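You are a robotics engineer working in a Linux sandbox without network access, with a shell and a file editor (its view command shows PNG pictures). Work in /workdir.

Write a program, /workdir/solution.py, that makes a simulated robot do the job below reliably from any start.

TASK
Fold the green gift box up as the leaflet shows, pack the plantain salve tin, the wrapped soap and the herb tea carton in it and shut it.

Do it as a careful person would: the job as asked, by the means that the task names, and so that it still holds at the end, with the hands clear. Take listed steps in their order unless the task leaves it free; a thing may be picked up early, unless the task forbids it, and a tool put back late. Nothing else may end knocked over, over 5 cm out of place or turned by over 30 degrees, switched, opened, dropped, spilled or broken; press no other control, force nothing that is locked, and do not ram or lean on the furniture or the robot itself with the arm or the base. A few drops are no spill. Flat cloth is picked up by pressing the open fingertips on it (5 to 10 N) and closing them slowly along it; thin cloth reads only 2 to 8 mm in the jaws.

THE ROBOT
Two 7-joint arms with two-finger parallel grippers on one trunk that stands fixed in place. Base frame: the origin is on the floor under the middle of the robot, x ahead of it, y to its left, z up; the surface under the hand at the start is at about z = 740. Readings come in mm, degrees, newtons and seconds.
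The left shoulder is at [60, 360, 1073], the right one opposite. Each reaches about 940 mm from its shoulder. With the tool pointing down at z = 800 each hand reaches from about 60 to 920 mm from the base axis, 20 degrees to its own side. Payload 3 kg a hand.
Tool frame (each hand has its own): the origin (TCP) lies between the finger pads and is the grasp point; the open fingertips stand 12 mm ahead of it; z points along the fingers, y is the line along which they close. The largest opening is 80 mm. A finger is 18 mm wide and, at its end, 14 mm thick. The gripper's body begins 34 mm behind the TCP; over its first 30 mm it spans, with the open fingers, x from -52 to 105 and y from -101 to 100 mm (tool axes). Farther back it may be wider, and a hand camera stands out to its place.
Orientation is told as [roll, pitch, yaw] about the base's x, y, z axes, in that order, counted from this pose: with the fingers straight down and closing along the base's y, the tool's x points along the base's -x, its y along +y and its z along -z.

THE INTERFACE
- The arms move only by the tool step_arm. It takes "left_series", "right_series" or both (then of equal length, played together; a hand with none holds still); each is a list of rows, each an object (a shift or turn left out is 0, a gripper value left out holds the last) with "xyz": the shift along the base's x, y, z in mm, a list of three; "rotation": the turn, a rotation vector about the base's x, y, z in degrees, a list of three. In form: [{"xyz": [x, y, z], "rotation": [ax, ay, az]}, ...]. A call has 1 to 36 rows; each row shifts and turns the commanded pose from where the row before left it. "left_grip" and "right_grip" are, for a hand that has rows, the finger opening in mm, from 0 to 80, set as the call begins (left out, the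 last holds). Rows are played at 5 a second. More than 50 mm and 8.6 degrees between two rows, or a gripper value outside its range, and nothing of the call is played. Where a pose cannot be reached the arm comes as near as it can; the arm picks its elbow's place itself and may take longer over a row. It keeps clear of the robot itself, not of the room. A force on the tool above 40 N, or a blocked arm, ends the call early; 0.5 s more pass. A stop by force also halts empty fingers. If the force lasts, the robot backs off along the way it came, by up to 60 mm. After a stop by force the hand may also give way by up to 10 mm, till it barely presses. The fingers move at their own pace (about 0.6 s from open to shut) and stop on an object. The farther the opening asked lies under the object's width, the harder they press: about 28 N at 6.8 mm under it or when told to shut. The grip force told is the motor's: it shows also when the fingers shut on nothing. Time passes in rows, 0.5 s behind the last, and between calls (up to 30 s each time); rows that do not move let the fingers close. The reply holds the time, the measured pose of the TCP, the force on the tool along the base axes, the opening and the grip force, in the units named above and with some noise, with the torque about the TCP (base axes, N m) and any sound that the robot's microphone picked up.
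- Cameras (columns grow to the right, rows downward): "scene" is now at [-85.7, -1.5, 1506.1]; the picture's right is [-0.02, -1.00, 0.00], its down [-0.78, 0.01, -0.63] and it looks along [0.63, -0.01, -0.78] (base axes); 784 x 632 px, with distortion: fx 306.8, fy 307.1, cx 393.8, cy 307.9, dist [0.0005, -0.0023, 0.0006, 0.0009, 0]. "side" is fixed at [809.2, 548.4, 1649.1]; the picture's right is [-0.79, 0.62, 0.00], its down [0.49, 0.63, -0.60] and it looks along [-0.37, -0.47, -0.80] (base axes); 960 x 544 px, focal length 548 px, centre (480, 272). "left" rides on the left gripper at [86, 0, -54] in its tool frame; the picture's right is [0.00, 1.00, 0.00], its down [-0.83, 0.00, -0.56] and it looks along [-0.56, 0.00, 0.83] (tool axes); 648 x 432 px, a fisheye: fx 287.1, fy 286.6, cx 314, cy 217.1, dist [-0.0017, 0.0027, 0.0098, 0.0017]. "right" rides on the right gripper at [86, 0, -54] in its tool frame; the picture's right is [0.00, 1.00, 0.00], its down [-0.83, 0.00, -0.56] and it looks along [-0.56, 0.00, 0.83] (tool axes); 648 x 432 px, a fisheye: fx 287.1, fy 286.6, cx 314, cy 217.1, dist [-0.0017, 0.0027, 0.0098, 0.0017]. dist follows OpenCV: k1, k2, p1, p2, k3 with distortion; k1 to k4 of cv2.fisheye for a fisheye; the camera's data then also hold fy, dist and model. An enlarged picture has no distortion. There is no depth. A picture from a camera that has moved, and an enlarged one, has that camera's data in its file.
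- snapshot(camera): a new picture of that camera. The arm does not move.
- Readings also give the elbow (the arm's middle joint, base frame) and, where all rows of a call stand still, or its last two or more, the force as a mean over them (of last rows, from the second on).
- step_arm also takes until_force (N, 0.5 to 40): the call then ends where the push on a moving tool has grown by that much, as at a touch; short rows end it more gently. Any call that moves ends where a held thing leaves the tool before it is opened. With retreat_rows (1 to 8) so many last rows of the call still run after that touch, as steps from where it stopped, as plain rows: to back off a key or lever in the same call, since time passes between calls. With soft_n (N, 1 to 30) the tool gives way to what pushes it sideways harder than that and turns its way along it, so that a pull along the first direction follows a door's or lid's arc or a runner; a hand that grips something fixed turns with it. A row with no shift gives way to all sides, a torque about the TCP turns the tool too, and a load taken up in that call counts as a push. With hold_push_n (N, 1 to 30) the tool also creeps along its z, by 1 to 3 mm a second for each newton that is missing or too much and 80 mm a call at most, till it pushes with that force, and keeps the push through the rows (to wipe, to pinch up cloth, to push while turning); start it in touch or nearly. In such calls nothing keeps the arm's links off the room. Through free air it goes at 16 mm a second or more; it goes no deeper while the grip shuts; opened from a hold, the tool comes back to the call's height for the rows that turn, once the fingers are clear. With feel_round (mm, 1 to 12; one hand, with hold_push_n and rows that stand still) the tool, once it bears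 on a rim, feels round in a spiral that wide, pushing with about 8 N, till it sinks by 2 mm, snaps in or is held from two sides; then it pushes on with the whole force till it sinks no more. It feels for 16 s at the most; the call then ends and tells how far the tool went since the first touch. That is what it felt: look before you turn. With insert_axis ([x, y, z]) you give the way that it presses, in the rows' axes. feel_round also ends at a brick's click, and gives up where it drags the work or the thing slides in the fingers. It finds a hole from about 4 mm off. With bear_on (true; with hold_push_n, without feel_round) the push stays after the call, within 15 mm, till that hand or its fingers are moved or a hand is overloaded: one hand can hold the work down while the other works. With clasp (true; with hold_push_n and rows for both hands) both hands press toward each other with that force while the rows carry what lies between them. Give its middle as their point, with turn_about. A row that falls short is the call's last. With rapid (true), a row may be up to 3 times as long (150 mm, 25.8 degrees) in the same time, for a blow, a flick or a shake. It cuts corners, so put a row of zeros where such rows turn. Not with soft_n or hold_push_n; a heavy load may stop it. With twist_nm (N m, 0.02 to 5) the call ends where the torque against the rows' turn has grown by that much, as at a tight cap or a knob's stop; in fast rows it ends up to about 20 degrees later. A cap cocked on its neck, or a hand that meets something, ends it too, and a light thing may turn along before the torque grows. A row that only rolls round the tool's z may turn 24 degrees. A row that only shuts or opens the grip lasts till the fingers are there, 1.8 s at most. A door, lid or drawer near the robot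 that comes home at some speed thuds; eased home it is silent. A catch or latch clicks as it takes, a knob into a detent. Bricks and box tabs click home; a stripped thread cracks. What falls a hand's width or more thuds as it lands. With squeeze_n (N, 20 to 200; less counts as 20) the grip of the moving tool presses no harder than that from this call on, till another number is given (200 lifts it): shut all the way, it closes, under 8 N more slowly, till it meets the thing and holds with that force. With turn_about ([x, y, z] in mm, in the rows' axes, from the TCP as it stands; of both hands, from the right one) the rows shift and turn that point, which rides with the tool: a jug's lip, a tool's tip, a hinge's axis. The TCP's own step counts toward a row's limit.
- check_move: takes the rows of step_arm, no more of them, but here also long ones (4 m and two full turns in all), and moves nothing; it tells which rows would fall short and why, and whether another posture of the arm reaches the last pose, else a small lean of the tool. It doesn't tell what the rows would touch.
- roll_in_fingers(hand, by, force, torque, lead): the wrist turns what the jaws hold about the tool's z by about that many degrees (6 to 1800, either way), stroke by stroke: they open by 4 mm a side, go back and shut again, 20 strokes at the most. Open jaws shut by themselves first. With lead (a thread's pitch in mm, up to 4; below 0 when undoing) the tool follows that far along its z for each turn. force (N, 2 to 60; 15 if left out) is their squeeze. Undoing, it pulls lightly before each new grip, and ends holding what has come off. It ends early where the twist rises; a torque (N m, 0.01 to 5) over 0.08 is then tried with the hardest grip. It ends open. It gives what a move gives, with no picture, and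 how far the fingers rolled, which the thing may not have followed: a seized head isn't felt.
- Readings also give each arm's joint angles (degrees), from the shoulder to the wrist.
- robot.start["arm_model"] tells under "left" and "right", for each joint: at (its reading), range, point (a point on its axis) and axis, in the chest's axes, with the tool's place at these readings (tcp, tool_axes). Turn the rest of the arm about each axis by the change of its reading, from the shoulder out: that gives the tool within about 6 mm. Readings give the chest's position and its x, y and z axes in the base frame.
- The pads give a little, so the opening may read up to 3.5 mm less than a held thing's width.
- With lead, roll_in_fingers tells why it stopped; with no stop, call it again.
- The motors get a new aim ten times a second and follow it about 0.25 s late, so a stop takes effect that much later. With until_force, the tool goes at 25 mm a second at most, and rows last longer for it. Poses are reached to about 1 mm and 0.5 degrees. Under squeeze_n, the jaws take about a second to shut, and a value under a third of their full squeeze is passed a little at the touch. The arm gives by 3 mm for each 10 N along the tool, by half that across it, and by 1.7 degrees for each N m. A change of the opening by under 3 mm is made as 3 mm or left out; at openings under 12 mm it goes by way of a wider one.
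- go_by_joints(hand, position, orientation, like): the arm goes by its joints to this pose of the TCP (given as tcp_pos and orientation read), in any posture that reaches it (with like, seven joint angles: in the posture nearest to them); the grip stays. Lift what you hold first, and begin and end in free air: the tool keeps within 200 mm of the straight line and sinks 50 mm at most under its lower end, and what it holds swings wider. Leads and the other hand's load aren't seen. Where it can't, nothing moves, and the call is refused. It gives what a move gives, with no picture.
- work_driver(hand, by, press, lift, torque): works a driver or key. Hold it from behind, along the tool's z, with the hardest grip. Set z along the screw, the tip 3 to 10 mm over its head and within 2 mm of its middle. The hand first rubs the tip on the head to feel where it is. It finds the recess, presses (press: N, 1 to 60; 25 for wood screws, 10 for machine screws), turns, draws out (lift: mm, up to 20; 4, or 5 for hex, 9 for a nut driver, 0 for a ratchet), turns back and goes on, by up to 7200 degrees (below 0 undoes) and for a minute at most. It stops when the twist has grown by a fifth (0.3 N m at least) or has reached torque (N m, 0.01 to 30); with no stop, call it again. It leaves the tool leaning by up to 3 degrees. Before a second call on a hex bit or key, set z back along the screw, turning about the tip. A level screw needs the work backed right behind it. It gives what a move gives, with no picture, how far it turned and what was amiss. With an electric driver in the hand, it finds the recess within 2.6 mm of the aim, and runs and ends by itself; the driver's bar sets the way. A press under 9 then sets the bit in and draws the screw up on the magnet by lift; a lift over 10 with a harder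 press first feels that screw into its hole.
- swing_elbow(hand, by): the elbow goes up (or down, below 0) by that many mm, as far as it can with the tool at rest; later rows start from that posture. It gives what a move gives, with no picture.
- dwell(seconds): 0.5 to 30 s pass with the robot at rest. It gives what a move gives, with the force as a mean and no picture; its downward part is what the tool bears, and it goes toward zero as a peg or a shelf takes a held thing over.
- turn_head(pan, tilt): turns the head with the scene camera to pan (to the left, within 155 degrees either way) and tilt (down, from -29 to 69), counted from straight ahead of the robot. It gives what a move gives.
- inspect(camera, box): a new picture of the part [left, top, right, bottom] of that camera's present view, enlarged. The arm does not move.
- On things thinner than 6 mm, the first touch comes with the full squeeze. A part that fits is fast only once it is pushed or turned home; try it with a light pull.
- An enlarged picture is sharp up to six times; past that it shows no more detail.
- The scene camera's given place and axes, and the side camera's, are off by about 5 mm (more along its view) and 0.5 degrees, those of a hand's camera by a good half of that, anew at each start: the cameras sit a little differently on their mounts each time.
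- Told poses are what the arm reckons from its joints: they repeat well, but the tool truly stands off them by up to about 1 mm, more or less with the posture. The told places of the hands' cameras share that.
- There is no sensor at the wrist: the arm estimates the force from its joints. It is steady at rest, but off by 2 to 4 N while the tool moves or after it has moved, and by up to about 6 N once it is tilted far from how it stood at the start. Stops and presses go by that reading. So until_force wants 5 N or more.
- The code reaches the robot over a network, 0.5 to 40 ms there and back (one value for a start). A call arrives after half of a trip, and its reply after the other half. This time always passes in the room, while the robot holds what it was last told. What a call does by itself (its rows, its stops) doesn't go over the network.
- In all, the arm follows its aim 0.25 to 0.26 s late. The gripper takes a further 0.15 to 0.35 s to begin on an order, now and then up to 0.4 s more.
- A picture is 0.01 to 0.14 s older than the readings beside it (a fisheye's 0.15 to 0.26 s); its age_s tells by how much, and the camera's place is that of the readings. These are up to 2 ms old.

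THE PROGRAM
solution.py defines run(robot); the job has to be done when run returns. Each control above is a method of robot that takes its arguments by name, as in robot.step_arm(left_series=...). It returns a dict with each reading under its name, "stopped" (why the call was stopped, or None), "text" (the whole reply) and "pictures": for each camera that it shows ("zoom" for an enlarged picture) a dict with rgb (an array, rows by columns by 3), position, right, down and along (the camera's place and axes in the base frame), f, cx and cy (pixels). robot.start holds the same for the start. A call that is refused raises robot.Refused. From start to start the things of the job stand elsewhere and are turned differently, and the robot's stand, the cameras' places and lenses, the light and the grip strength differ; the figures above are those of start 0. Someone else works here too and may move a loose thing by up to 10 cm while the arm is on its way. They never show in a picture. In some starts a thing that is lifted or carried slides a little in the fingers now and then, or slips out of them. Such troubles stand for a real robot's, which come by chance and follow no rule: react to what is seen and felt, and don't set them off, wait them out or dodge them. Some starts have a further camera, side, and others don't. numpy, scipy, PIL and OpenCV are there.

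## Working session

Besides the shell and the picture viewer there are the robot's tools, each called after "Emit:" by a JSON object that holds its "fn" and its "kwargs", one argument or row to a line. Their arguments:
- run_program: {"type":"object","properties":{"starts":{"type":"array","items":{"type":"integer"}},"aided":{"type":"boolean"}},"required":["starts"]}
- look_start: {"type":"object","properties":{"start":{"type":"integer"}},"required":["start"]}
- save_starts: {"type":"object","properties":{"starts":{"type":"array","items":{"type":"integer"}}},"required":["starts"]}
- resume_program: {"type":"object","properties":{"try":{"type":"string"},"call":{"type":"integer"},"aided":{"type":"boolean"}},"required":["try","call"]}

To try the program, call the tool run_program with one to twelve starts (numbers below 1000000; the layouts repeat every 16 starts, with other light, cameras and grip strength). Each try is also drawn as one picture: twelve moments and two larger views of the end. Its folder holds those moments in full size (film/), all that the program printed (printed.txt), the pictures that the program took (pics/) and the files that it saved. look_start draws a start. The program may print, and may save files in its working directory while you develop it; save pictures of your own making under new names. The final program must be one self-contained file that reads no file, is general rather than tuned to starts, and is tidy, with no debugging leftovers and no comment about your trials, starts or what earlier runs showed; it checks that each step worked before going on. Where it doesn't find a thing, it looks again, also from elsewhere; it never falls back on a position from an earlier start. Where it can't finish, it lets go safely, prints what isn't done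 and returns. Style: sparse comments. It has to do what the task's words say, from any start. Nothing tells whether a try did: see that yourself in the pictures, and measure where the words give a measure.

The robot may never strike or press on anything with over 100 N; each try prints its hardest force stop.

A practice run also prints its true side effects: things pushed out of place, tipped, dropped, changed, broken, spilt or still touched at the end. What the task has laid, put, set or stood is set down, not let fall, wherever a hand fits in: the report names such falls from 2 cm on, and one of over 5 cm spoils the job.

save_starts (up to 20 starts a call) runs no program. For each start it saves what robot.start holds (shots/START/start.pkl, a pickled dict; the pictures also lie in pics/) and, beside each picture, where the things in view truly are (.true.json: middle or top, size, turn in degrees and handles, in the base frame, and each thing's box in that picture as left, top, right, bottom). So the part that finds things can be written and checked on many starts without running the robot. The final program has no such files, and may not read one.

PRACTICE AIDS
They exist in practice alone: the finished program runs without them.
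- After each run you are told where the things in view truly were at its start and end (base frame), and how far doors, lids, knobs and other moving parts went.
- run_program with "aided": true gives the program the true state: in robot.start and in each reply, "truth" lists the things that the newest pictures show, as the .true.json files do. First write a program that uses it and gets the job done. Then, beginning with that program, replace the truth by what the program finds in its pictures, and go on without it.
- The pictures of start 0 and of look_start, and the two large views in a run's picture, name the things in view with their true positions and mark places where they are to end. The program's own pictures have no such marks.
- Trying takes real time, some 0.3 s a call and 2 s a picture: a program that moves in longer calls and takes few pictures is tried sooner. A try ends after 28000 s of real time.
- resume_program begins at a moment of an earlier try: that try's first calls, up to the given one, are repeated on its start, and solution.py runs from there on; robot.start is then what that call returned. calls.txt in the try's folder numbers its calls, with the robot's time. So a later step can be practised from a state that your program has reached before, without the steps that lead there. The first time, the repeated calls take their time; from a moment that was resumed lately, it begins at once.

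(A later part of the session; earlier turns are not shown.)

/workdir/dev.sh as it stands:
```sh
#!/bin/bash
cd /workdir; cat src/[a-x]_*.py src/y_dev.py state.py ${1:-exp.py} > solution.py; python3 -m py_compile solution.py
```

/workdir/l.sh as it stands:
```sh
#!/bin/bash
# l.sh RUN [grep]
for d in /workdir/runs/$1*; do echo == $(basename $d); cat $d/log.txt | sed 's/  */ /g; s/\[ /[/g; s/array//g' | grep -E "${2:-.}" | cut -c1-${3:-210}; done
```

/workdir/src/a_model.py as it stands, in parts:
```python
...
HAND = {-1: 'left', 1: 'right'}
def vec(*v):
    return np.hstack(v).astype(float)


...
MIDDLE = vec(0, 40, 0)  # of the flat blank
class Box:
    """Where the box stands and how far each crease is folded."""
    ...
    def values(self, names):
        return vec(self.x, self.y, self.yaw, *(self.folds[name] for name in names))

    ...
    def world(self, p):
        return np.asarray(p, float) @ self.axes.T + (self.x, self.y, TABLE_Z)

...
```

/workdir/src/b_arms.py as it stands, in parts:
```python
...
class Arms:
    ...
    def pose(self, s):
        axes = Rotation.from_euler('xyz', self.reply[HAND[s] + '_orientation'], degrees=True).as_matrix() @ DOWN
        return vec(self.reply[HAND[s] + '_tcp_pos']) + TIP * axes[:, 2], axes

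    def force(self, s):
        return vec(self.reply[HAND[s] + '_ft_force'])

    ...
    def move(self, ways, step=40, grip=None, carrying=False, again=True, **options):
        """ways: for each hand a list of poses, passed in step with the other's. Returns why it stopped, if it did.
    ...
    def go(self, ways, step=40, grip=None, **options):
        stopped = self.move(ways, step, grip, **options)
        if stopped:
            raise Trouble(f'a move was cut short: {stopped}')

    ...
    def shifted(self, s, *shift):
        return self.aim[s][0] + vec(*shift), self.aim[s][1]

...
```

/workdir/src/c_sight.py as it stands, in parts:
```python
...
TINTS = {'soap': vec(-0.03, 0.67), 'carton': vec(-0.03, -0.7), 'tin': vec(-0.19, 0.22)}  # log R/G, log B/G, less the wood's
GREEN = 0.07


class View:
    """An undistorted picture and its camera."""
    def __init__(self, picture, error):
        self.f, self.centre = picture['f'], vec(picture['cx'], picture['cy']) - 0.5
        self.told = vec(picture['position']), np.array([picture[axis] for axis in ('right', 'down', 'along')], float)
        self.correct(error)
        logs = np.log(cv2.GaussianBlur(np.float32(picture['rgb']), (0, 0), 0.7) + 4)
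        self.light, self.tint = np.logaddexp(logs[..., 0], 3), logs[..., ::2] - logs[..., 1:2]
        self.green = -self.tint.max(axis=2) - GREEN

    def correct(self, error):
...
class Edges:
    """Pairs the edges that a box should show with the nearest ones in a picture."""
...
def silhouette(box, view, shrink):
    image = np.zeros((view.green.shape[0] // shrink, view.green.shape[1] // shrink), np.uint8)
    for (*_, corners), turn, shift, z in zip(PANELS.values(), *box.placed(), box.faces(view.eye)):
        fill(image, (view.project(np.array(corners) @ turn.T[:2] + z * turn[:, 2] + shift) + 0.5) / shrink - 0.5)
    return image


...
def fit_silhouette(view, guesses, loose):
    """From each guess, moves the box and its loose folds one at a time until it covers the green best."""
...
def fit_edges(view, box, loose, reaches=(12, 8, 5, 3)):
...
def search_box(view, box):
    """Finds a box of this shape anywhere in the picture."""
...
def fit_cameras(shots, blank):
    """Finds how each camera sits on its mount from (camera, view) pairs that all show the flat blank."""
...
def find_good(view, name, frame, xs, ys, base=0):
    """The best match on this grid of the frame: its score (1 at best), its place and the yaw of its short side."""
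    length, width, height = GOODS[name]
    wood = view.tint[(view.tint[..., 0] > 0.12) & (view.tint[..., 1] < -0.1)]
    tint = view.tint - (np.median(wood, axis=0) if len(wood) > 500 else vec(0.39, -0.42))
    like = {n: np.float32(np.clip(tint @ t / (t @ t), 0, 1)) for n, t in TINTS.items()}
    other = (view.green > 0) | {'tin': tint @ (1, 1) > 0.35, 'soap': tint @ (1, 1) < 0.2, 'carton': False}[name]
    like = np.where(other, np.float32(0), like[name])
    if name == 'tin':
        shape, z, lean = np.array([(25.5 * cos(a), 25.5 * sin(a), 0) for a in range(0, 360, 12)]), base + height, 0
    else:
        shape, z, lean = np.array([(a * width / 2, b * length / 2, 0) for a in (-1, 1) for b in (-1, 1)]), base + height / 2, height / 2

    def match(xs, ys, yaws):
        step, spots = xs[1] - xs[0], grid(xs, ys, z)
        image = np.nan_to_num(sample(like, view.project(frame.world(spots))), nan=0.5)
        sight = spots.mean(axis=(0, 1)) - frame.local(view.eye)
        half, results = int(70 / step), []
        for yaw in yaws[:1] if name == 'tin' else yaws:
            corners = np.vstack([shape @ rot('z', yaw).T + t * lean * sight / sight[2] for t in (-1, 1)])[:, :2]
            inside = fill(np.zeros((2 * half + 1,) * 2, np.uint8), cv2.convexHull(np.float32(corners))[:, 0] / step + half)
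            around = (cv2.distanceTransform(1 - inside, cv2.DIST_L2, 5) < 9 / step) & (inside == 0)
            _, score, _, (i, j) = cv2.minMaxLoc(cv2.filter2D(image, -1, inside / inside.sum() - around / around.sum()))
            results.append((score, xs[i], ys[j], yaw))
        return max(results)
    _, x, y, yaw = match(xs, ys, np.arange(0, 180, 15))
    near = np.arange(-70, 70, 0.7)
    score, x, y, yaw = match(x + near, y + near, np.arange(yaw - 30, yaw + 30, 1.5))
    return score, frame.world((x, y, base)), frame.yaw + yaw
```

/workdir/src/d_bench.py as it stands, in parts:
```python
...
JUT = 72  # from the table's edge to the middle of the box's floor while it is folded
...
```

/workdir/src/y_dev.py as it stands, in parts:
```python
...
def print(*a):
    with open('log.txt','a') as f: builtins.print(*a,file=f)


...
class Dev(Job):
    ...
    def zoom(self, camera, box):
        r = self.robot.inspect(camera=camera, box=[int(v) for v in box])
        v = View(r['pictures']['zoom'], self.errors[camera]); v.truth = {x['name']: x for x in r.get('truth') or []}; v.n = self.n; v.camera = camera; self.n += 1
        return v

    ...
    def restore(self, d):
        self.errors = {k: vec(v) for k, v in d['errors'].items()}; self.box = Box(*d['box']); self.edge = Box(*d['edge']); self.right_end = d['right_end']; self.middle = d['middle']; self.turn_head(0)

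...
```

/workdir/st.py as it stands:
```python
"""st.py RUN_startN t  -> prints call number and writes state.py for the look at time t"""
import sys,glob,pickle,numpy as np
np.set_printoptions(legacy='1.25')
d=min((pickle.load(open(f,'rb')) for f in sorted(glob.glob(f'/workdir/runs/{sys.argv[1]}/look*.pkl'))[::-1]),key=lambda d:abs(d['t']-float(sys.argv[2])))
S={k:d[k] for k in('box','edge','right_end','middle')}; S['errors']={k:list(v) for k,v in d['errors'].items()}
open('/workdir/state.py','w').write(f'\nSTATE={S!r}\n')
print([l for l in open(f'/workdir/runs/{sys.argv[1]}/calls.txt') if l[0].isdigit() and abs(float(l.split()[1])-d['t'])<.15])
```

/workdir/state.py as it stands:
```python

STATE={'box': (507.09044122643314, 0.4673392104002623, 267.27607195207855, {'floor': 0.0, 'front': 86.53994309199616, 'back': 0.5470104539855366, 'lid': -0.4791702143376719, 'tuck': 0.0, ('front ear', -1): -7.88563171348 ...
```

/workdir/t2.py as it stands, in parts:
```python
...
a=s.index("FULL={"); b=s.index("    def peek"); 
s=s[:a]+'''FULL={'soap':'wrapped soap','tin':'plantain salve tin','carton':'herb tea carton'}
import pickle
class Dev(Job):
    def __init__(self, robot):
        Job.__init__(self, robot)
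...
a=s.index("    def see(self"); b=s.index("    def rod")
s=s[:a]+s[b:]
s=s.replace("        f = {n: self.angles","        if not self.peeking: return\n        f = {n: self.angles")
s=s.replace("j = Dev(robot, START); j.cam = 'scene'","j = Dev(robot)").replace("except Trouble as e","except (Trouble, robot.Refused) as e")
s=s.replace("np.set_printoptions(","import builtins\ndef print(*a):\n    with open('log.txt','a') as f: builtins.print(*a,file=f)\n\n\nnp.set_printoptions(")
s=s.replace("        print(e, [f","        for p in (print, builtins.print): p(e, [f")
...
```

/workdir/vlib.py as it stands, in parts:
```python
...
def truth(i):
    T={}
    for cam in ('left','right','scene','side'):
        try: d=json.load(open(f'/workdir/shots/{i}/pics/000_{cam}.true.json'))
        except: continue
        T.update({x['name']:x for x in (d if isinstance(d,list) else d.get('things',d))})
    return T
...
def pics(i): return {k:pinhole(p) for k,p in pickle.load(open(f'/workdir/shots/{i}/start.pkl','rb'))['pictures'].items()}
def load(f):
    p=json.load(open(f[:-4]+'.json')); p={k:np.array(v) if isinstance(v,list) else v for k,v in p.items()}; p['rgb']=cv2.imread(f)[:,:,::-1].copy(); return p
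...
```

```bash
cd /workdir && ./l.sh 051 'Box|!|fail|edge' 260; cat kin.py | head -70; cat dry.py; ls runs/051_start11 runs/051_start12/pics; tail -12 runs/051_start11/calls.txt | cut -c1-260
```

```text
== 051_start11
[12] edge 335.6 -93.5 end 516.0 {'left': ([0.1, -4.8, 4.6, -0. , 0.1, -0.2]), 'right': ([-1.5, 1.1, 2. , -0.1, 0. , 0.1]), 'scene': ([2.3, -1.8, -9.9, 0.1, 0.1, 0.3])}:
[19.7] #7 Box(456.9,-166.3,45.8) sh0.90 [-1.1 0.7 -0.2]
[39.7] #13 Box(456.9,-166.4,45.7) sh0.90 [-1.1 0.6 -0.3]
[56.9] #19 Box(456.9,-166.7,45.7) sh0.89 [-1.1 0.3 -0.3]
[65.0] ! ['lay_out:1041', 'slide_blank:653'] stopped in row 4 (right hand): the force on the tool passed its limit at 40 N (the readings are from after the stop); the commanded pose is now the me
[70.3] ! ['lay_out:1041', 'slide_blank:653'] stopped in row 24 (right hand): the force on the tool passed its limit at 40 N (the readings are from after the stop); the commanded pose is now the m
[70] fail: l p[127. 214. 3.4] e[0. 0. 0.] F[0.7 0.6 0.9] g0.0 q[23 25 12 145 -27 11 2]
[70] fail: r p[76.1 13.2 3.5] e[0. 0. 0.] F[1.9 -0.7 0.7] g0.0 q[24 30 5 133 -9 18 -85]
== 051_start12
[12] fail: l p[92.4 156. 209.4] e[-0.1 0.2 -0.6] F[-0.5 1.2 -1.1] g80.1 q[0 17 22 114 -8 50 -63]
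[12] fail: r p[-147.9 33.7 209.4] e[0.2 0.4 -0.6] F[-1.7 0.4 0.7] g80.1 q[2 18 22 113 -8 50 -62]
== 051_start2
[12] edge 350.3 -87.5 end 336.0 {'left': ([2.1, -0.2, 2.5, 0.4, 0. , 0.1]), 'right': ([-2.4, 0.6, 4.4, 0.3, 0.1, 0.2]), 'scene': ([-3.3, -5.9, 1.9, -0.3, 0.4, 0.1])}:
[19.4] #7 Box(501.2,62.5,290.1) sh0.92 [0.2 0.5 0.1]
[39.9] #13 Box(501.1,62.3,290.1) sh0.92 [0.1 0.3 0.1]
[61.8] #19 Box(501.2,62.3,290.1) sh0.92 [0.2 0.3 0.1]
[78.7] #25 Box(501.2,62.5,290.1) sh0.92 [0.2 0.5 0.1]
[95.8] #29 Box(425.1,52.7,271.4) sh0.95 [1.1 0.7 0.4]
[113.0] #35 Box(425.2,52.8,271.4) sh0.95 [1.2 0.8 0.4]
[126.8] #39 Box(420.9,51.7,272.4) sh0.94 [0.9 -0.3 0.4]
[176.9] #43 Box(418.5,51.4,272.3) sh0.98 [0.5 0.4 0.3] front=86 back=1 lid=-1 feL=-8/-9 beL=0/0 feR=-8/-9 beR=-1/0
[192.8] ! ['walls:1049', 'fold_back:730'] stopped in row 5 (left hand): the force on the tool passed its limit at 45 N (the readings are from after the stop); the commanded pose is now the mea
[240.2] ! ['fold_back:743', 'lift_off:267'] stopped in row 2 (left hand): the force on the tool passed its limit at 49 N (the readings are from after the stop); the commanded pose is now the mea
[273.1] #44 Box(411.0,52.7,271.2) sh0.99 [1. -0.3 0.2] front=85 back=89 lid=7/7 feL=-8/-8 beL=-15/-15 feR=-9 beR=-16
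[281.2] ! ['press:569', 'bear:264'] stopped in row 2 (left hand): the force on the tool passed its limit at 40 N (the readings are from after the stop); the commanded pose is now the mea
[290.0] ! ['ears:1067', 'fold_ears:767'] stopped in row 17 (left hand): the force on the tool passed its limit at 40 N (the readings are from after the stop); the commanded pose is now the me
[323.0] #45 Box(502.1,12.4,274.5) sh0.29 [-143.9 -14.6 -0.5] front=172 back=76 lid=28 feL=-4/-6 beL=-9/-15 feR=-7 beR=-19/-15
[323.0] #47 Box(610.7,-47.0,320.0) sh0.10 [-35.3 -74. 45. ] front=82 back=87 lid=9 feL=-15/-6 beL=-35/-15 feR=82 beR=80/-15
[323] fail: l p[-383.1 251.7 239.9] e[-0.3 0.1 -0.1] F[-1.4 -0.1 0. ] g49.9 q[-6 -15 1 148 0 47 -6]
[323] fail: r p[152.6 -343.1 239.7] e[0. -0.2 -0.3] F[-1.1 0.3 0.4] g51.6 q[-5 -15 0 148 0 47 -6]
import numpy as np, pickle
from scipy.spatial.transform import Rotation as Ro
from lib import *
AM=pickle.load(open('/workdir/shots/0/start.pkl','rb'))['arm_model']
CH=np.array([0,0,1073.])
def rodr(a,t):
    K=np.array([[0,-a[2],a[1]],[a[2],0,-a[0]],[-a[1],a[0],0]]); return np.eye(3)+np.sin(t)*K+(1-np.cos(t))*K@K
class Arm:
    def __init__(s,h):
        m=AM[h]; s.at=np.array(m['at']); s.lim=np.array(m['range']); s.P=np.array(m['point'])+CH
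        s.A=np.array(m['axis']); s.A/=np.linalg.norm(s.A,axis=1)[:,None]; s.tcp=np.array(m['tcp'])+CH; s.T=np.array(m['tool_axes']).T
    def fk(s,q):
        R=np.eye(3); t=np.zeros(3); P=[];A=[]
        for i in range(7):
            P.append(R@s.P[i]+t); A.append(R@s.A[i])
            Q=rodr(s.A[i],np.radians(q[i]-s.at[i])); t=R@(s.P[i]-Q@s.P[i])+t; R=R@Q
        return R@s.tcp+t,R@s.T,np.array(P),np.array(A)
    def ik(s,p,R,q,it=60,margin=2):
        q=np.array(q,float)
        for k in range(it):
            x,X,P,A=s.fk(q); e=np.r_[(p-x)/300,Ro.from_matrix(R@X.T).as_rotvec()]
            if np.linalg.norm(e)<1e-4: break
            J=np.r_[np.cross(A,x-P).T/300,A.T]
            u=(q-s.lim.mean(1))/(np.ptp(s.lim,axis=1)/2); W=np.diag(1/(1+8*u**8))
            Ji=W@J.T@np.linalg.inv(J@W@J.T+1e-3*np.eye(6))
            dq=Ji@e+(np.eye(7)-Ji@J)@(-.05*u**7)*(k<3)
            dq*=min(1,.3/np.abs(dq).max()); q=np.clip(q+np.degrees(dq),s.lim[:,0]+margin,s.lim[:,1]-margin)
        return q,np.linalg.norm(e)*300
    def track(s,way,q=None):
        q=s.at if q is None else q; p,R=s.fk(q)[:2]; worst=0
        for p1,R1 in way:
            rv=Ro.from_matrix(R1@R.T).as_rotvec(); n=int(max(np.linalg.norm(p1-p)/40,np.linalg.norm(rv)/.14))+1
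            for i in range(1,n+1):
                q,e=s.ik(p+(p1-p)*i/n,Ro.from_rotvec(rv*i/n).as_matrix()@R,q); worst=max(worst,e)
            p,R=p1,R1
        return q,worst
ARM={h:Arm(h) for h in('left','right')}
if __name__=='__main__':
    F=Frame(611,-10,-89)
    print(ARM['left'].track([F.tip([-120,0,3],rot('y',-30)@rot('z',90)@RB)]),[9.3, 39.5, 12.6, 115.2, 54.5, 25.2, 59.5])
    print(ARM['right'].track([F.tip([50,-125,0],RB)]),[27.6, 31.7, 6.0, 130.5, -9.9, 18.1, 40.9])
    print(ARM['left'].track([F.tip([-100,30,200],rot('z',90)@RB),F.tip([10,40,100],rot('x',-15)@rot('z',180)@RB)]))
    print(ARM['left'].fk([9.3, 39.5, 12.6, 115.2, 54.5, 25.2, 59.5]))
    for h in ARM:
        for yaw in (-180,-135,-90,0,90,135,180):
            print(h,yaw,ARM[h].track([(np.array([480,0,800.]),rot('z',yaw/2)@R0),(np.array([480,0,760.]),rot('z',yaw)@R0)]))
"""dry run of solution.py on offline IK"""
import sys,pickle,runpy,traceback,numpy as np
from scipy.spatial.transform import Rotation as Ro
from kin import ARM
D=np.diag([-1.,1,-1])
class Fake:
    Refused=RuntimeError
    def __init__(s,n=15,ik=True):
        s.start=pickle.load(open(f'/workdir/shots/{n}/start.pkl','rb')); s.r=dict(s.start); s.ik=ik; s.seen=set(); s.t=0
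        s.q={h:np.array(s.r[h+'_joint angles']) for h in ARM}
        s.P={h:[np.array(s.r[h+'_tcp_pos']),Ro.from_euler('xyz',s.r[h+'_orientation'],degrees=True).as_matrix()@D] for h in ARM}
    def out(s):
        for h,(p,R) in s.P.items():
            s.r[h+'_tcp_pos']=p; s.r[h+'_orientation']=Ro.from_matrix(R@D).as_euler('xyz',degrees=True); s.r[h+'_joint angles']=s.q[h]
        s.r.update(text='',stopped=None,time_s=s.t); return dict(s.r)
    def step_arm(s,**k):
        for h in ARM:
            if h+'_grip' in k: s.r[h+'_grip_width']=max(3,k[h+'_grip'])
            for row in k.get(h+'_series',[]):
                assert np.linalg.norm(row['xyz'])<=50 and np.linalg.norm(row['rotation'])<=8.6,row
                s.P[h]=[s.P[h][0]+row['xyz'],Ro.from_rotvec(row['rotation'],degrees=True).as_matrix()@s.P[h][1]]
                if s.ik:
                    q0=s.q[h]; s.q[h],e=ARM[h].ik(*s.P[h],q0,it=25)
                    w=tuple(f'{f.name}:{f.lineno}' for f in traceback.extract_stack() if 'solution' in f.filename and f.name not in('move','go'))
                    if (e>1 or abs(s.q[h]-q0).max()>35) and (h,w) not in s.seen: s.seen.add((h,w)); print('IK',h,w[-3:],round(e),'jump',round(abs(s.q[h]-q0).max()),s.P[h][0].round(),s.q[h].round())
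        s.t+=.5+.2*max(len(k.get(h+'_series',[])) for h in ARM); return s.out()
    def go_by_joints(s,hand,position,orientation,like):
        s.P[hand]=[np.array(position),Ro.from_euler('xyz',orientation,degrees=True).as_matrix()@D]
        s.q[hand],e=ARM[hand].ik(*s.P[hand],like,it=200); s.t+=3
        if e>1: print('swing fails',hand,position,s.q[hand])
        return s.out()
    def dwell(s,seconds): s.t+=seconds; return s.out()
if __name__=='__main__':
    m=runpy.run_path('solution.py'); Dv=m['Dev']; Box=m['Box']
    Dv.note=Dv.rod=lambda *a,**k:None
    def look(j,loose=(),*g): j.box=j.box.but(g[0] if g else {})
    Dv.look=look
    U=m['Arms'].uncramped; seen=set()
    def un(s,p,a):
        r=U(s,p,a); w=tuple(f'{f.name}:{f.lineno}' for f in traceback.extract_stack() if 'solution' in f.filename and f.name not in('move','go','between'))
        if r[0][0]-p[0]>(1 if p[2]<840 else 35) and (x,w) not in seen: seen.add((x,w)); print('shift',w[-2:],p.round(),round(r[0][0]-p[0]))
        return r
    m['Arms'].uncramped=staticmethod(un)
    for x,yaw,mid in eval(sys.argv[1]):
        print('==',x,yaw,mid); f=Fake(); j=Dv(f); j.edge=Box(x,0,yaw); j.middle=mid; j.box=Box(*j.edge.world((mid,72,0))[:2],yaw+60)
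        j.rest(); j.slide_blank(); j.box=Box(j.box.x,j.box.y,yaw); j.rest(); j.walls(); j.ears(); j.side(1); j.side(-1); j.flaps(); j.shut()
runs/051_start11:
calls.txt
film
film.png
log.txt
look007.pkl
look013.pkl
look019.pkl
pics
printed.txt
solution.py

runs/051_start12/pics:
000_left.json
000_left.png
000_right.json
000_right.png
000_scene.json
000_scene.png
000_side.json
000_side.png
005_scene.json
005_scene.png
006_zoom.json
006_zoom.png
007_zoom.json
007_zoom.png
009_zoom.json
009_zoom.png
010_zoom.json
010_zoom.png
013_zoom.json
013_zoom.png
014_zoom.json
014_zoom.png
48 52.1 s step_arm
49 54.0 s step_arm
50 56.0 s step_arm
51 56.9 s go_by_joints
52 57.0 s inspect
53 57.1 s inspect
54 57.4 s inspect
55 57.6 s inspect
56 62.4 s step_arm
57 63.7 s step_arm
58 65.0 s step_arm
59 70.3 s step_arm
```

```bash
cd /workdir && cat vlib.py z.sh mont.py c.sh; ls runs/051_start11/film; ls runs | tail -12
```

```text
import cv2,numpy as np,json,pickle
def truth(i):
    T={}
    for cam in ('left','right','scene','side'):
        try: d=json.load(open(f'/workdir/shots/{i}/pics/000_{cam}.true.json'))
        except: continue
        T.update({x['name']:x for x in (d if isinstance(d,list) else d.get('things',d))})
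    return T
def pinhole(p):
    p=dict(p)
    if 'dist' in p:
        K=np.array([[p['f'],0,p['cx']],[0,p['fy'],p['cy']],[0,0,1]]); N=K.copy(); N[1,1]=p['f']
        p['rgb']=cv2.fisheye.undistortImage(p['rgb'],K,np.array(p['dist']),Knew=N) if p['model']=='fisheye' else cv2.undistort(p['rgb'],K,np.array(p['dist']),None,N)
    return p
def pics(i): return {k:pinhole(p) for k,p in pickle.load(open(f'/workdir/shots/{i}/start.pkl','rb'))['pictures'].items()}
def load(f):
    p=json.load(open(f[:-4]+'.json')); p={k:np.array(v) if isinstance(v,list) else v for k,v in p.items()}; p['rgb']=cv2.imread(f)[:,:,::-1].copy(); return p
for _f in ('a_model','b_arms','c_sight'): exec(compile(open(f'/workdir/src/{_f}.py').read(),f'/workdir/src/{_f}.py','exec'))
np.set_printoptions(precision=1,suppress=True,linewidth=200)
FULL={'soap':'wrapped soap','tin':'plantain salve tin','carton':'herb tea carton'}
#!/bin/bash
# z.sh run cols width sed-range
cd /workdir; python3 mont.py v/a.png $2 $3 $(ls runs/$1*/pics/*zoom.png | sed -n "${4:-1,\$p}")
import sys
from PIL import Image
out=sys.argv[1]; cols=int(sys.argv[2]); w=int(sys.argv[3]); fs=sys.argv[4:]
ims=[Image.open(f).convert('RGB') for f in fs]
ims=[i.resize((w,int(i.height*w/i.width)),Image.LANCZOS) for i in ims]
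h=max(i.height for i in ims)
rows=(len(ims)+cols-1)//cols
M=Image.new('RGB',(cols*w,rows*h))
for k,i in enumerate(ims): M.paste(i,((k%cols)*w,(k//cols)*h))
M.save(out)
#!/bin/bash
cd /workdir; cut -c1-40 runs/$1*/calls.txt | tail -${2:-12} | awk '{printf "%s:%s:%s ",$1,$2,substr($4,1,3)}'
00_0s.png
01_5s.png
02_12s.png
03_18s.png
04_23s.png
05_30s.png
06_42s.png
07_49s.png
08_54s.png
09_62s.png
10_70s.png
11_70s.png
043_start15
044_start15
045_start15
046_start15
047_start15
048_start15
049_start11
049_start3
050_start3
051_start11
051_start12
051_start2
```

View /workdir/runs/051_start11/film.png

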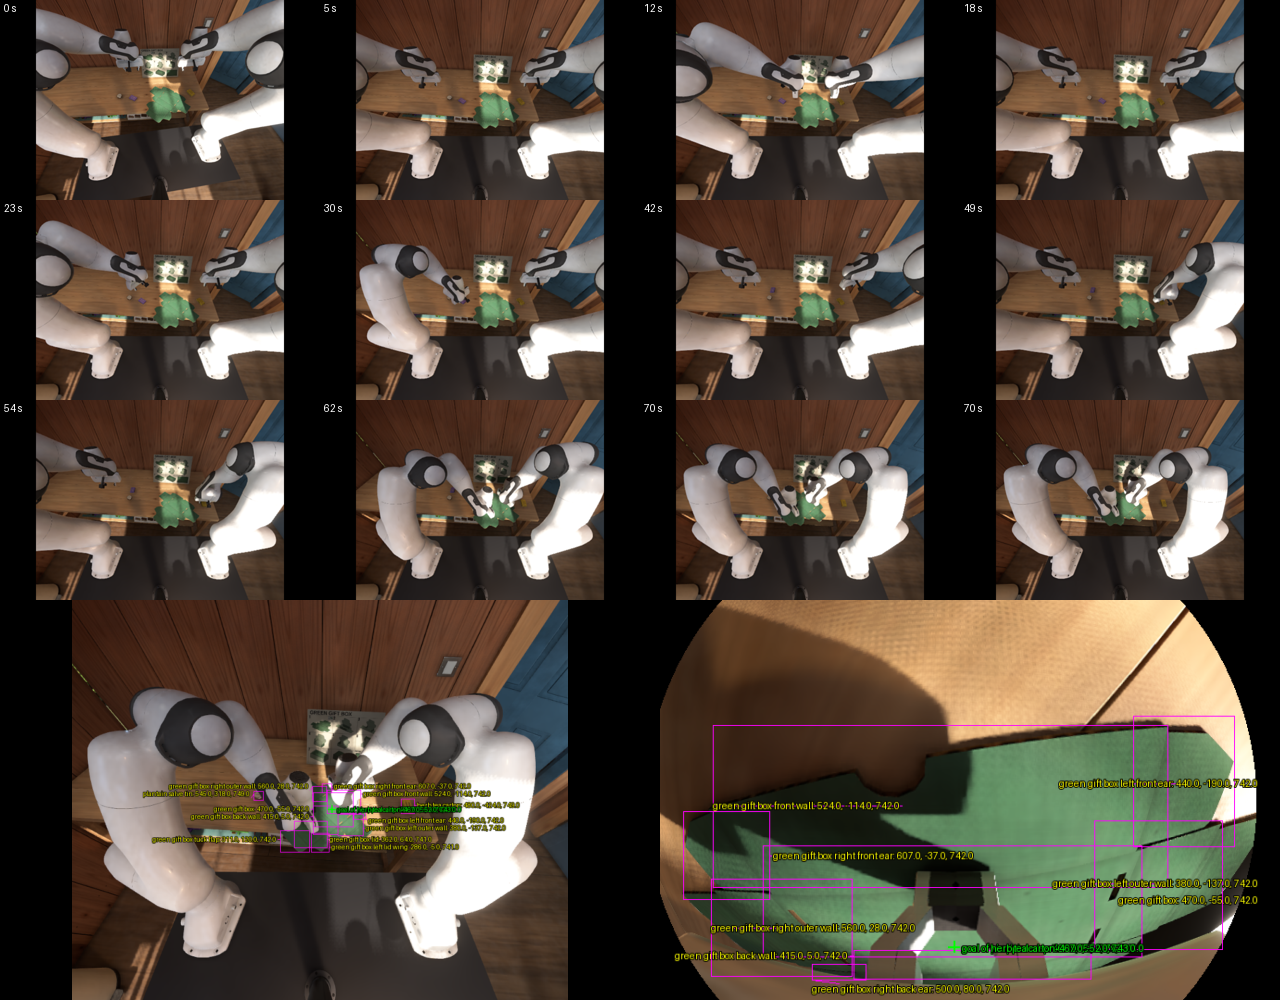

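```bash
cd /workdir && ./z.sh 051_start12 3 500
```

```text
(no output)
```

View /workdir/v/a.png

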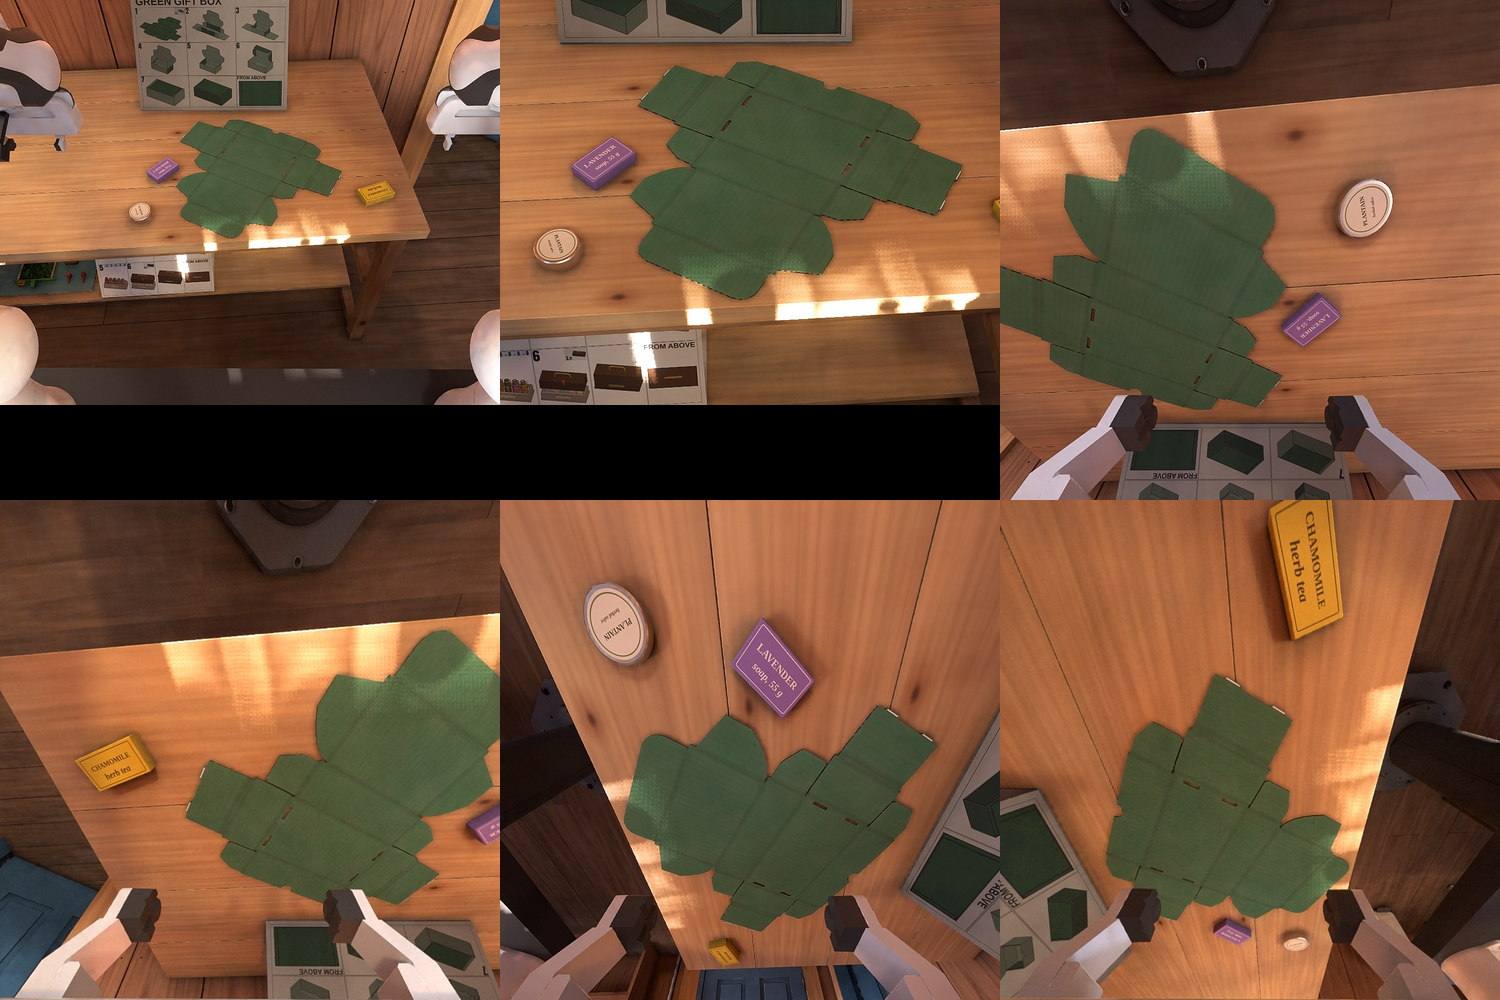

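```bash
cd /workdir && cat > t1.py <<'E'
from vlib import *
import time
d='runs/051_start12/pics/'
Z=np.zeros(6)
v0=View(load(d+'006_zoom.png'),Z)
ahead=Box(600,0,-90)
b0=search_box(v0,ahead); b=fit_silhouette(v0,[b0],[]); print(b0.values([]),b.values([]),truth(12)['green gift box'])
shots=[(c,View(load(d+f'{n:03}_zoom.png'),Z)) for c,n in (('scene',7),('left',9),('right',10),('left',13),('right',14))]
for c,v in shots:
    s=fit_silhouette(v,[b],[]); e=fit_edges(v,s,[]); print(c,s.values([]),e.values([]),Edges(e,v,5).share)
try: print(fit_cameras(shots,b))
except Exception as e: print(e)
E
python3 t1.py; python3 - <<'E'
import pickle,numpy as np
np.set_printoptions(precision=1,suppress=True,linewidth=200)
AM=pickle.load(open('/workdir/shots/0/start.pkl','rb'))['arm_model']
for k,v in AM['right'].items(): print(k,np.array(v).tolist())
E
```

```text
[709.9 -11.8  66. ] [716.9 -13.8  63. ] {'name': 'green gift box', 'centre': [707.0, -9.0, 741.0], 'size': [186.0, 105.0, 3.0], 'yaw': 63.0, 'tilt': 0, 'foot_top_z': [740.0, 743.0], 'box': [460, 330, 590, 412]}
scene [713.9 -13.8  63. ] [712.9 -16.2  62.6] 0.9443099273607748
left [710.9 -12.8  63. ] [708.6 -15.7  62.3] 0.9020618556701031
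right [709.9  -9.8  63. ] [708.9 -11.8  62.4] 0.4266666666666667
left [700.9 -13.8  63. ] [701.8 -12.3  62.9] 0.8596059113300493
right [705.9  -3.8  63. ] [712.7  -9.7  62.4] 0.3962765957446808
the cameras disagree about the blank
at [10.62, 17.13, 4.59, 108.86, -1.67, 54.01, 15.95]
range [[-164.0, 164.0], [-99.0, 99.0], [-164.0, 164.0], [6.0, 174.0], [-164.0, 164.0], [-33.0, 179.0], [-209.0, 119.0]]
point [[60.0, -360.0, 0.0], [60.0, -360.0, 0.0], [151.5, -342.8, 302.0], [227.5, -321.9, 277.7], [573.6, -225.2, 119.2], [573.6, -225.2, 119.2], [658.3, -200.9, 12.2]]
axis [[0.0, 0.0, 1.0], [-0.1843, 0.9829, 0.0], [0.2896, 0.0543, 0.9556], [-0.2589, 0.9656, 0.0236], [0.7784, 0.2231, -0.5869], [-0.2755, 0.9613, 0.0001], [0.0008, 0.0003, -1.0]]
slides [False, False, False, False, False, False, False]
tcp [658.4, -200.9, -87.8]
tool_axes [[-1.0, -0.0007, -0.0008], [-0.0007, 1.0, 0.0003], [0.0008, 0.0003, -1.0]]
```

```bash
cd /workdir && cat > t1.py <<'E'
from vlib import *
import glob
Z=np.zeros(6)
def stats(v,b):
    m=cv2.erode(silhouette(b,v,1),np.ones((9,9)))>0
    ring=(cv2.dilate(silhouette(b,v,1),np.ones((31,31)))>0)&~(cv2.dilate(silhouette(b,v,1),np.ones((13,13)))>0)
    if m.sum()<300: return None
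    return np.percentile(v.tint[m],[10,50,90],axis=0).T.round(2).tolist(),np.percentile(v.tint[ring],[10,50,90],axis=0).T.round(2).tolist()
np.set_printoptions(precision=2)
d='runs/051_start12/pics/'
for c,n in (('scene',7),('left',9),('right',10),('left',13),('right',14)):
    v=View(load(d+f'{n:03}_zoom.png'),Z); print(c,np.array(stats(v,Box(709,-12,62.5))).ravel())
for i in range(16):
    g=truth(i)['green gift box']
    for c,p in pics(i).items():
        if c=='side': continue
        s=stats(View(p,Z),Box(*g['centre'][:2],g['yaw']))
        if s: print(i,c,np.array(s)[:,:,1].ravel())
v=View(load(d+'010_zoom.png'),Z); cv2.imwrite('v/a.png',np.uint8((v.green>0)*255))
E
python3 t1.py
```

```text
scene [-0.21 -0.17 -0.12 -0.44 -0.4  -0.38  0.38  0.45  0.49 -0.52 -0.48 -0.44]
left [-0.18 -0.14 -0.09 -0.37 -0.34 -0.32  0.37  0.48  0.52 -0.44 -0.4  -0.35]
right [-0.16 -0.12 -0.07 -0.46 -0.43 -0.4   0.33  0.51  0.54 -0.54 -0.49 -0.43]
left [-0.19 -0.14 -0.09 -0.37 -0.33 -0.31  0.37  0.48  0.52 -0.43 -0.39 -0.31]
right [-0.14 -0.1  -0.05 -0.48 -0.45 -0.41  0.38  0.51  0.54 -0.54 -0.51 -0.3 ]
0 scene [-0.25 -0.39  0.39 -0.45]
0 right [-0.33 -0.36  0.32 -0.41]
0 left [-0.31 -0.35  0.31 -0.41]
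1 scene [-0.24 -0.43  0.41 -0.49]
1 right [-0.25 -0.41  0.41 -0.48]
1 left [-0.19 -0.44  0.44 -0.49]
2 scene [-0.33 -0.33  0.35 -0.41]
2 right [-0.29 -0.37  0.38 -0.44]
2 left [-0.35 -0.35  0.36 -0.43]
3 scene [-0.33 -0.33  0.33 -0.4 ]
3 right [-0.33 -0.35  0.37 -0.43]
3 left [-0.33 -0.36  0.29 -0.41]
4 scene [-0.23 -0.37  0.4  -0.36]
4 right [-0.21 -0.36  0.42 -0.42]
4 left [-0.22 -0.32  0.41 -0.39]
5 scene [-0.28 -0.35  0.36 -0.41]
5 right [-0.3  -0.36  0.36 -0.42]
5 left [-0.3  -0.34  0.34 -0.4 ]
6 scene [-0.28 -0.37  0.37 -0.41]
6 right [-0.27 -0.39  0.4  -0.42]
6 left [-0.24 -0.37  0.4  -0.42]
7 scene [-0.25 -0.44  0.4  -0.49]
7 right [-0.23 -0.41  0.41 -0.47]
7 left [-0.25 -0.43  0.43 -0.51]
8 scene [-0.29 -0.35  0.34 -0.41]
8 right [-0.29 -0.32  0.36 -0.39]
8 left [-0.26 -0.35  0.38 -0.41]
9 scene [-0.25 -0.36  0.39 -0.42]
9 right [-0.22 -0.37  0.42 -0.44]
9 left [-0.24 -0.34  0.4  -0.38]
10 scene [-0.3  -0.32  0.37 -0.39]
10 right [-0.31 -0.31  0.36 -0.37]
10 left [-0.29 -0.32  0.36 -0.39]
11 scene [-0.31 -0.36  0.34 -0.41]
11 right [-0.33 -0.35  0.35 -0.41]
11 left [-0.35 -0.33  0.29 -0.41]
12 scene [-0.17 -0.41  0.45 -0.46]
12 right [-0.11 -0.43  0.52 -0.5 ]
12 left [-0.15 -0.33  0.49 -0.4 ]
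13 scene [-0.28 -0.4   0.36 -0.44]
13 right [-0.22 -0.42  0.43 -0.49]
13 left [-0.23 -0.42  0.41 -0.49]
14 scene [-0.17 -0.43  0.47 -0.48]
14 right [-0.19 -0.4   0.43 -0.44]
14 left [-0.23 -0.37  0.41 -0.42]
15 scene [-0.24 -0.29  0.39 -0.35]
15 right [-0.25 -0.3   0.39 -0.36]
15 left [-0.24 -0.32  0.41 -0.37]
```

View /workdir/v/a.png

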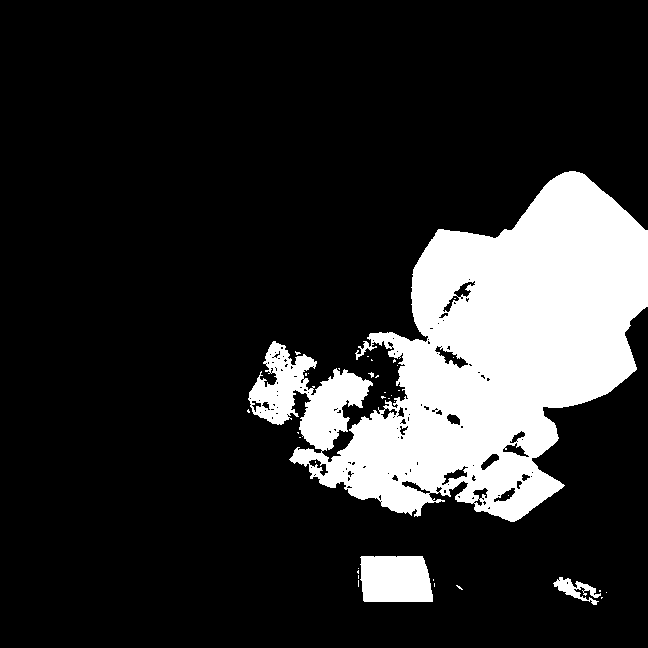

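```bash
cd /workdir && cat > t1.py <<'E'
from vlib import *
import glob
Z=np.zeros(6); np.set_printoptions(precision=2)
def wood(p):
    v=View(p,Z)
    m=(v.tint[...,0]>0.2)&(v.tint[...,1]<-0.25)&(v.tint[...,1]>-0.7)&(p['rgb'][...,0]<245)
    if m.sum()<500: return vec(9,9)
    m&=v.light>=np.percentile(v.light[m],70)
    return np.median(v.tint[m],axis=0)
for r in ('051_start12','051_start11','051_start2','050_start3','048_start15','040_start15'):
    out={}
    for f in sorted(glob.glob(f'runs/{r}/pics/*zoom.png')):
        p=load(f); c='scene' if p['position'][2]>1400 and p['position'][0]<100 else 'side' if p['position'][2]>1400 else 'LR'[int(p['position'][1]<0)]
        out.setdefault(c,[]).append(wood(p))
    for c,w in out.items(): print(r,c,len(w),np.min(w,0),np.median(w,0),np.max(w,0))
for i in range(16): print(i,*[wood(p) for c,p in pics(i).items() if c!='side'])
E
python3 t1.py
```

```text
051_start12 scene 2 [ 0.4  -0.47] [ 0.41 -0.46] [ 0.43 -0.45]
051_start12 L 2 [ 0.44 -0.38] [ 0.44 -0.37] [ 0.45 -0.37]
051_start12 R 2 [ 0.49 -0.51] [ 0.5 -0.5] [ 0.5 -0.5]
051_start11 scene 17 [ 0.33 -0.42] [ 0.36 -0.41] [ 0.36 -0.37]
051_start11 L 3 [ 0.28 -0.39] [ 0.32 -0.39] [ 0.33 -0.33]
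051_start11 R 3 [ 0.3  -0.41] [ 0.32 -0.41] [ 0.35 -0.32]
051_start2 scene 41 [ 0.27 -0.4 ] [ 0.31 -0.4 ] [ 0.35 -0.39]
051_start2 L 4 [ 0.26 -0.42] [ 0.28 -0.4 ] [ 0.32 -0.38]
051_start2 R 4 [ 0.3  -0.41] [ 0.31 -0.4 ] [ 0.32 -0.39]
050_start3 scene 29 [ 0.28 -0.43] [ 0.35 -0.42] [ 0.37 -0.39]
048_start15 scene 8 [ 0.37 -0.39] [ 0.38 -0.37] [ 0.43 -0.37]
048_start15 side 2 [ 0.4  -0.39] [ 0.4  -0.38] [ 0.4  -0.38]
040_start15 scene 15 [ 0.36 -0.41] [ 0.42 -0.38] [ 0.44 -0.35]
040_start15 side 3 [ 0.41 -0.39] [ 0.41 -0.39] [ 0.42 -0.39]
0 [ 0.45 -0.49] [ 0.31 -0.38] [ 0.32 -0.41]
1 [ 0.45 -0.45] [ 0.42 -0.48] [ 0.42 -0.49]
2 [ 0.38 -0.44] [ 0.33 -0.41] [ 0.38 -0.44]
3 [ 0.37 -0.43] [ 0.3  -0.38] [ 0.38 -0.48]
4 [ 0.42 -0.42] [ 0.42 -0.42] [ 0.38 -0.41]
5 [ 0.36 -0.4 ] [ 0.35 -0.41] [ 0.32 -0.4 ]
6 [ 0.35 -0.41] [ 0.36 -0.35] [ 0.37 -0.41]
7 [ 0.41 -0.49] [ 0.4  -0.47] [ 0.39 -0.5 ]
8 [ 0.33 -0.41] [ 0.34 -0.39] [ 0.33 -0.45]
9 [ 0.35 -0.42] [ 0.42 -0.44] [ 0.33 -0.4 ]
10 [ 0.38 -0.44] [ 0.35 -0.36] [ 0.38 -0.46]
11 [ 0.35 -0.4 ] [ 0.34 -0.4 ] [ 0.31 -0.39]
12 [ 0.42 -0.44] [ 0.51 -0.49] [ 0.43 -0.38]
13 [ 0.37 -0.46] [ 0.44 -0.49] [ 0.39 -0.49]
14 [ 0.43 -0.45] [ 0.42 -0.44] [ 0.36 -0.39]
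15 [ 0.38 -0.37] [ 0.41 -0.38] [ 0.4  -0.39]
```

```bash
cd /workdir && python3 - <<'E'
import re
p='src/c_sight.py'; s=open(p).read()
s=s.replace("""GREEN = 0.07
""","""WOOD = vec(0.34, -0.4)
GREEN = 0.07
""")
s=s.replace("""        self.green = -self.tint.max(axis=2) - GREEN
""","""        wood = (self.tint[..., 0] > 0.2) & (abs(self.tint[..., 1] + 0.47) < 0.22) & (picture['rgb'][..., 0] < 245)
        if wood.sum() > 500:  # the table top, the lightest wood in sight, tells the colour cast
            wood &= self.light >= np.percentile(self.light[wood], 60)
            self.tint -= np.median(self.tint[wood], axis=0) - WOOD
        self.green = -self.tint.max(axis=2) - GREEN
""")
s=s.replace("""    wood = view.tint[(view.tint[..., 0] > 0.12) & (view.tint[..., 1] < -0.1)]
    tint = view.tint - (np.median(wood, axis=0) if len(wood) > 500 else vec(0.39, -0.42))
    like = {n: np.float32(np.clip(tint @ t / (t @ t), 0, 1)) for n, t in TINTS.items()}
""","""    tint, own = view.tint - WOOD, TINTS[name]
""")
s=s.replace("like = np.where(other, np.float32(0), like[name])","like = np.float32(np.where(other, 0, np.clip(tint @ own / (own @ own), 0, 1)))")
open(p,'w').write(s)
E
python3 st.py 051_start2 176.9; grep -n '' runs/051_start2/calls.txt | awk '{if ($2>170 && $2<300) printf "%s:%s:%s ",$1,$2,substr($4,1,3)}' | sed 's/[0-9]*:\([0-9]*:[0-9.]*:\)/\1/g'; cat runs/051_start2/printed.txt | head; sed -n 725,731p runs/051_start2/solution.py; head -3 runs/051_start2/calls.txt
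```

```text
['127 176.9 s go_by_joints\n', '128 176.9 s inspect\n']
124:172.1:ste 125:172.9:go_ 126:174.2:ste 127:176.9:go_ 128:176.9:ins 129:180.6:ste 130:184.7:ste 131:188.0:ste 132:188.9:ste 133:191.2:ste 134:192.8:ste 135:197.5:ste 136:199.0:ste 137:201.8:ste 138:204.5:ste 139:205.4:ste 140:209.1:ste 141:210.2:ste 142:212.2:ste 143:214.7:ste 144:219.2:dwe 145:220.9:ste 146:222.6:ste 147:226.3:ste 148:227.4:ste 149:229.3:ste 150:234.8:ste 151:239.4:dwe 152:240.2:ste 153:243.9:ste 154:247.6:ste 155:249.7:ste 156:258.2:dwe 157:261.7:ste 158:265.1:ste 159:270.8:ste 160:272.2:go_ 161:273.1:go_ 162:273.1:ins 163:277.2:ste 164:279.3:ste 165:280.4:ste 166:281.2:ste 167:283.2:ste 168:284.5:ste 169:286.2:ste 170:290.0:ste 171:291.7:ste 172:292.8:ste 173:294.7:ste 174:297.7:ste 175:298.8:ste 176:299.9:ste the box is in a shape that cannot be made out ['ears:1071', 'look:619']
            self.grip_front(-1, 30)
        held, hinge = self.here(-1), vec(0, -52.4, 0)

        def tipped(a, z):
            return self.at(hinge + rot('x', a) @ (held - hinge) + (0, 4, z), rot('x', a) @ camera_out(-1))
        self.arms.go({-1: [tipped(18, 3), tipped(36, 5), tipped(36, 120)]}, 20)
        self.arms.go({1: [self.at((160, 150, 62), axes), self.at((91, 145, 62), axes)]}, 25)
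1 2.3 s step_arm
2 3.2 s go_by_joints
3 4.0 s go_by_joints
```

View /workdir/runs/051_start2/film.png

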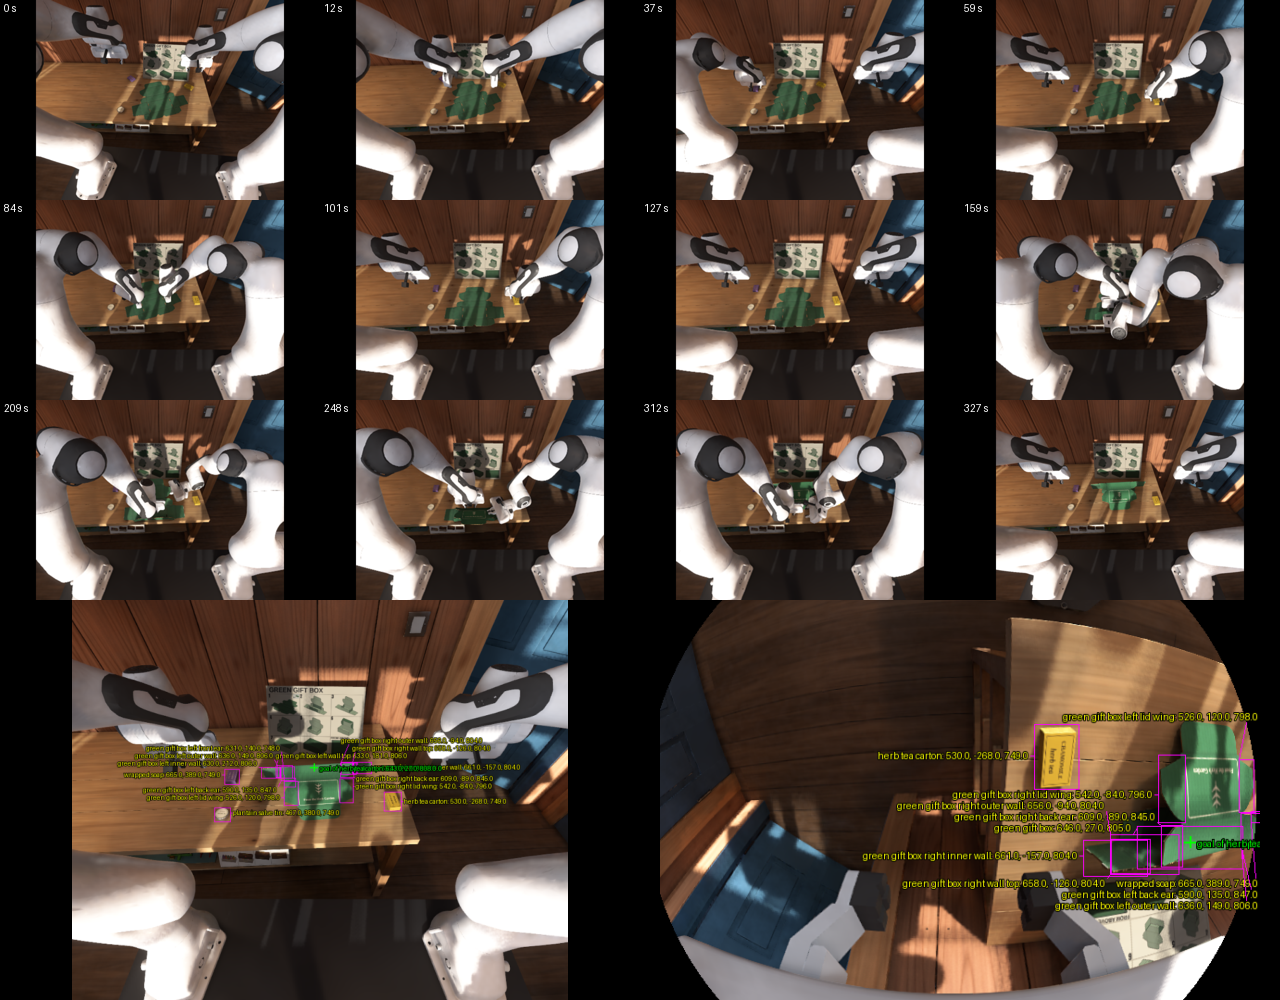

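```bash
cd /workdir && python3 st.py 051_start11 56.9 && cat > exp.py <<'E'

def main(j,A):
    j.restore(STATE)
    def q(w): print(w,f"{A.reply['time_s']:.1f}",*[(vec(A.reply[HAND[s]+'_joint angles']).round().astype(int),A.pose(s)[0].round(1),A.force(s).round()) for s in HAND])
    q('start')
    d=j.edge.world(vec(j.middle,JUT,0)+MIDDLE)-j.box.world(MIDDLE); print(d)
    A.go({s:[A.shifted(s,0,0,30)] for s in HAND}); q('up')
    A.move({s:[A.shifted(s,d)] for s in HAND},10,again=False); q('air'); print(A.reply['text'])
    A.move({s:[A.shifted(s,-d)] for s in HAND},10,again=False); q('back')
    A.go({s:[A.shifted(s,0,0,-32)] for s in HAND},4); q('down')
    for i in range(6):
        A.move({s:[A.shifted(s,d/6)] for s in HAND},10,again=False); q('slid')
E
./dev.sh
```

```text
['51 56.9 s go_by_joints\n', '52 57.0 s inspect\n']
```

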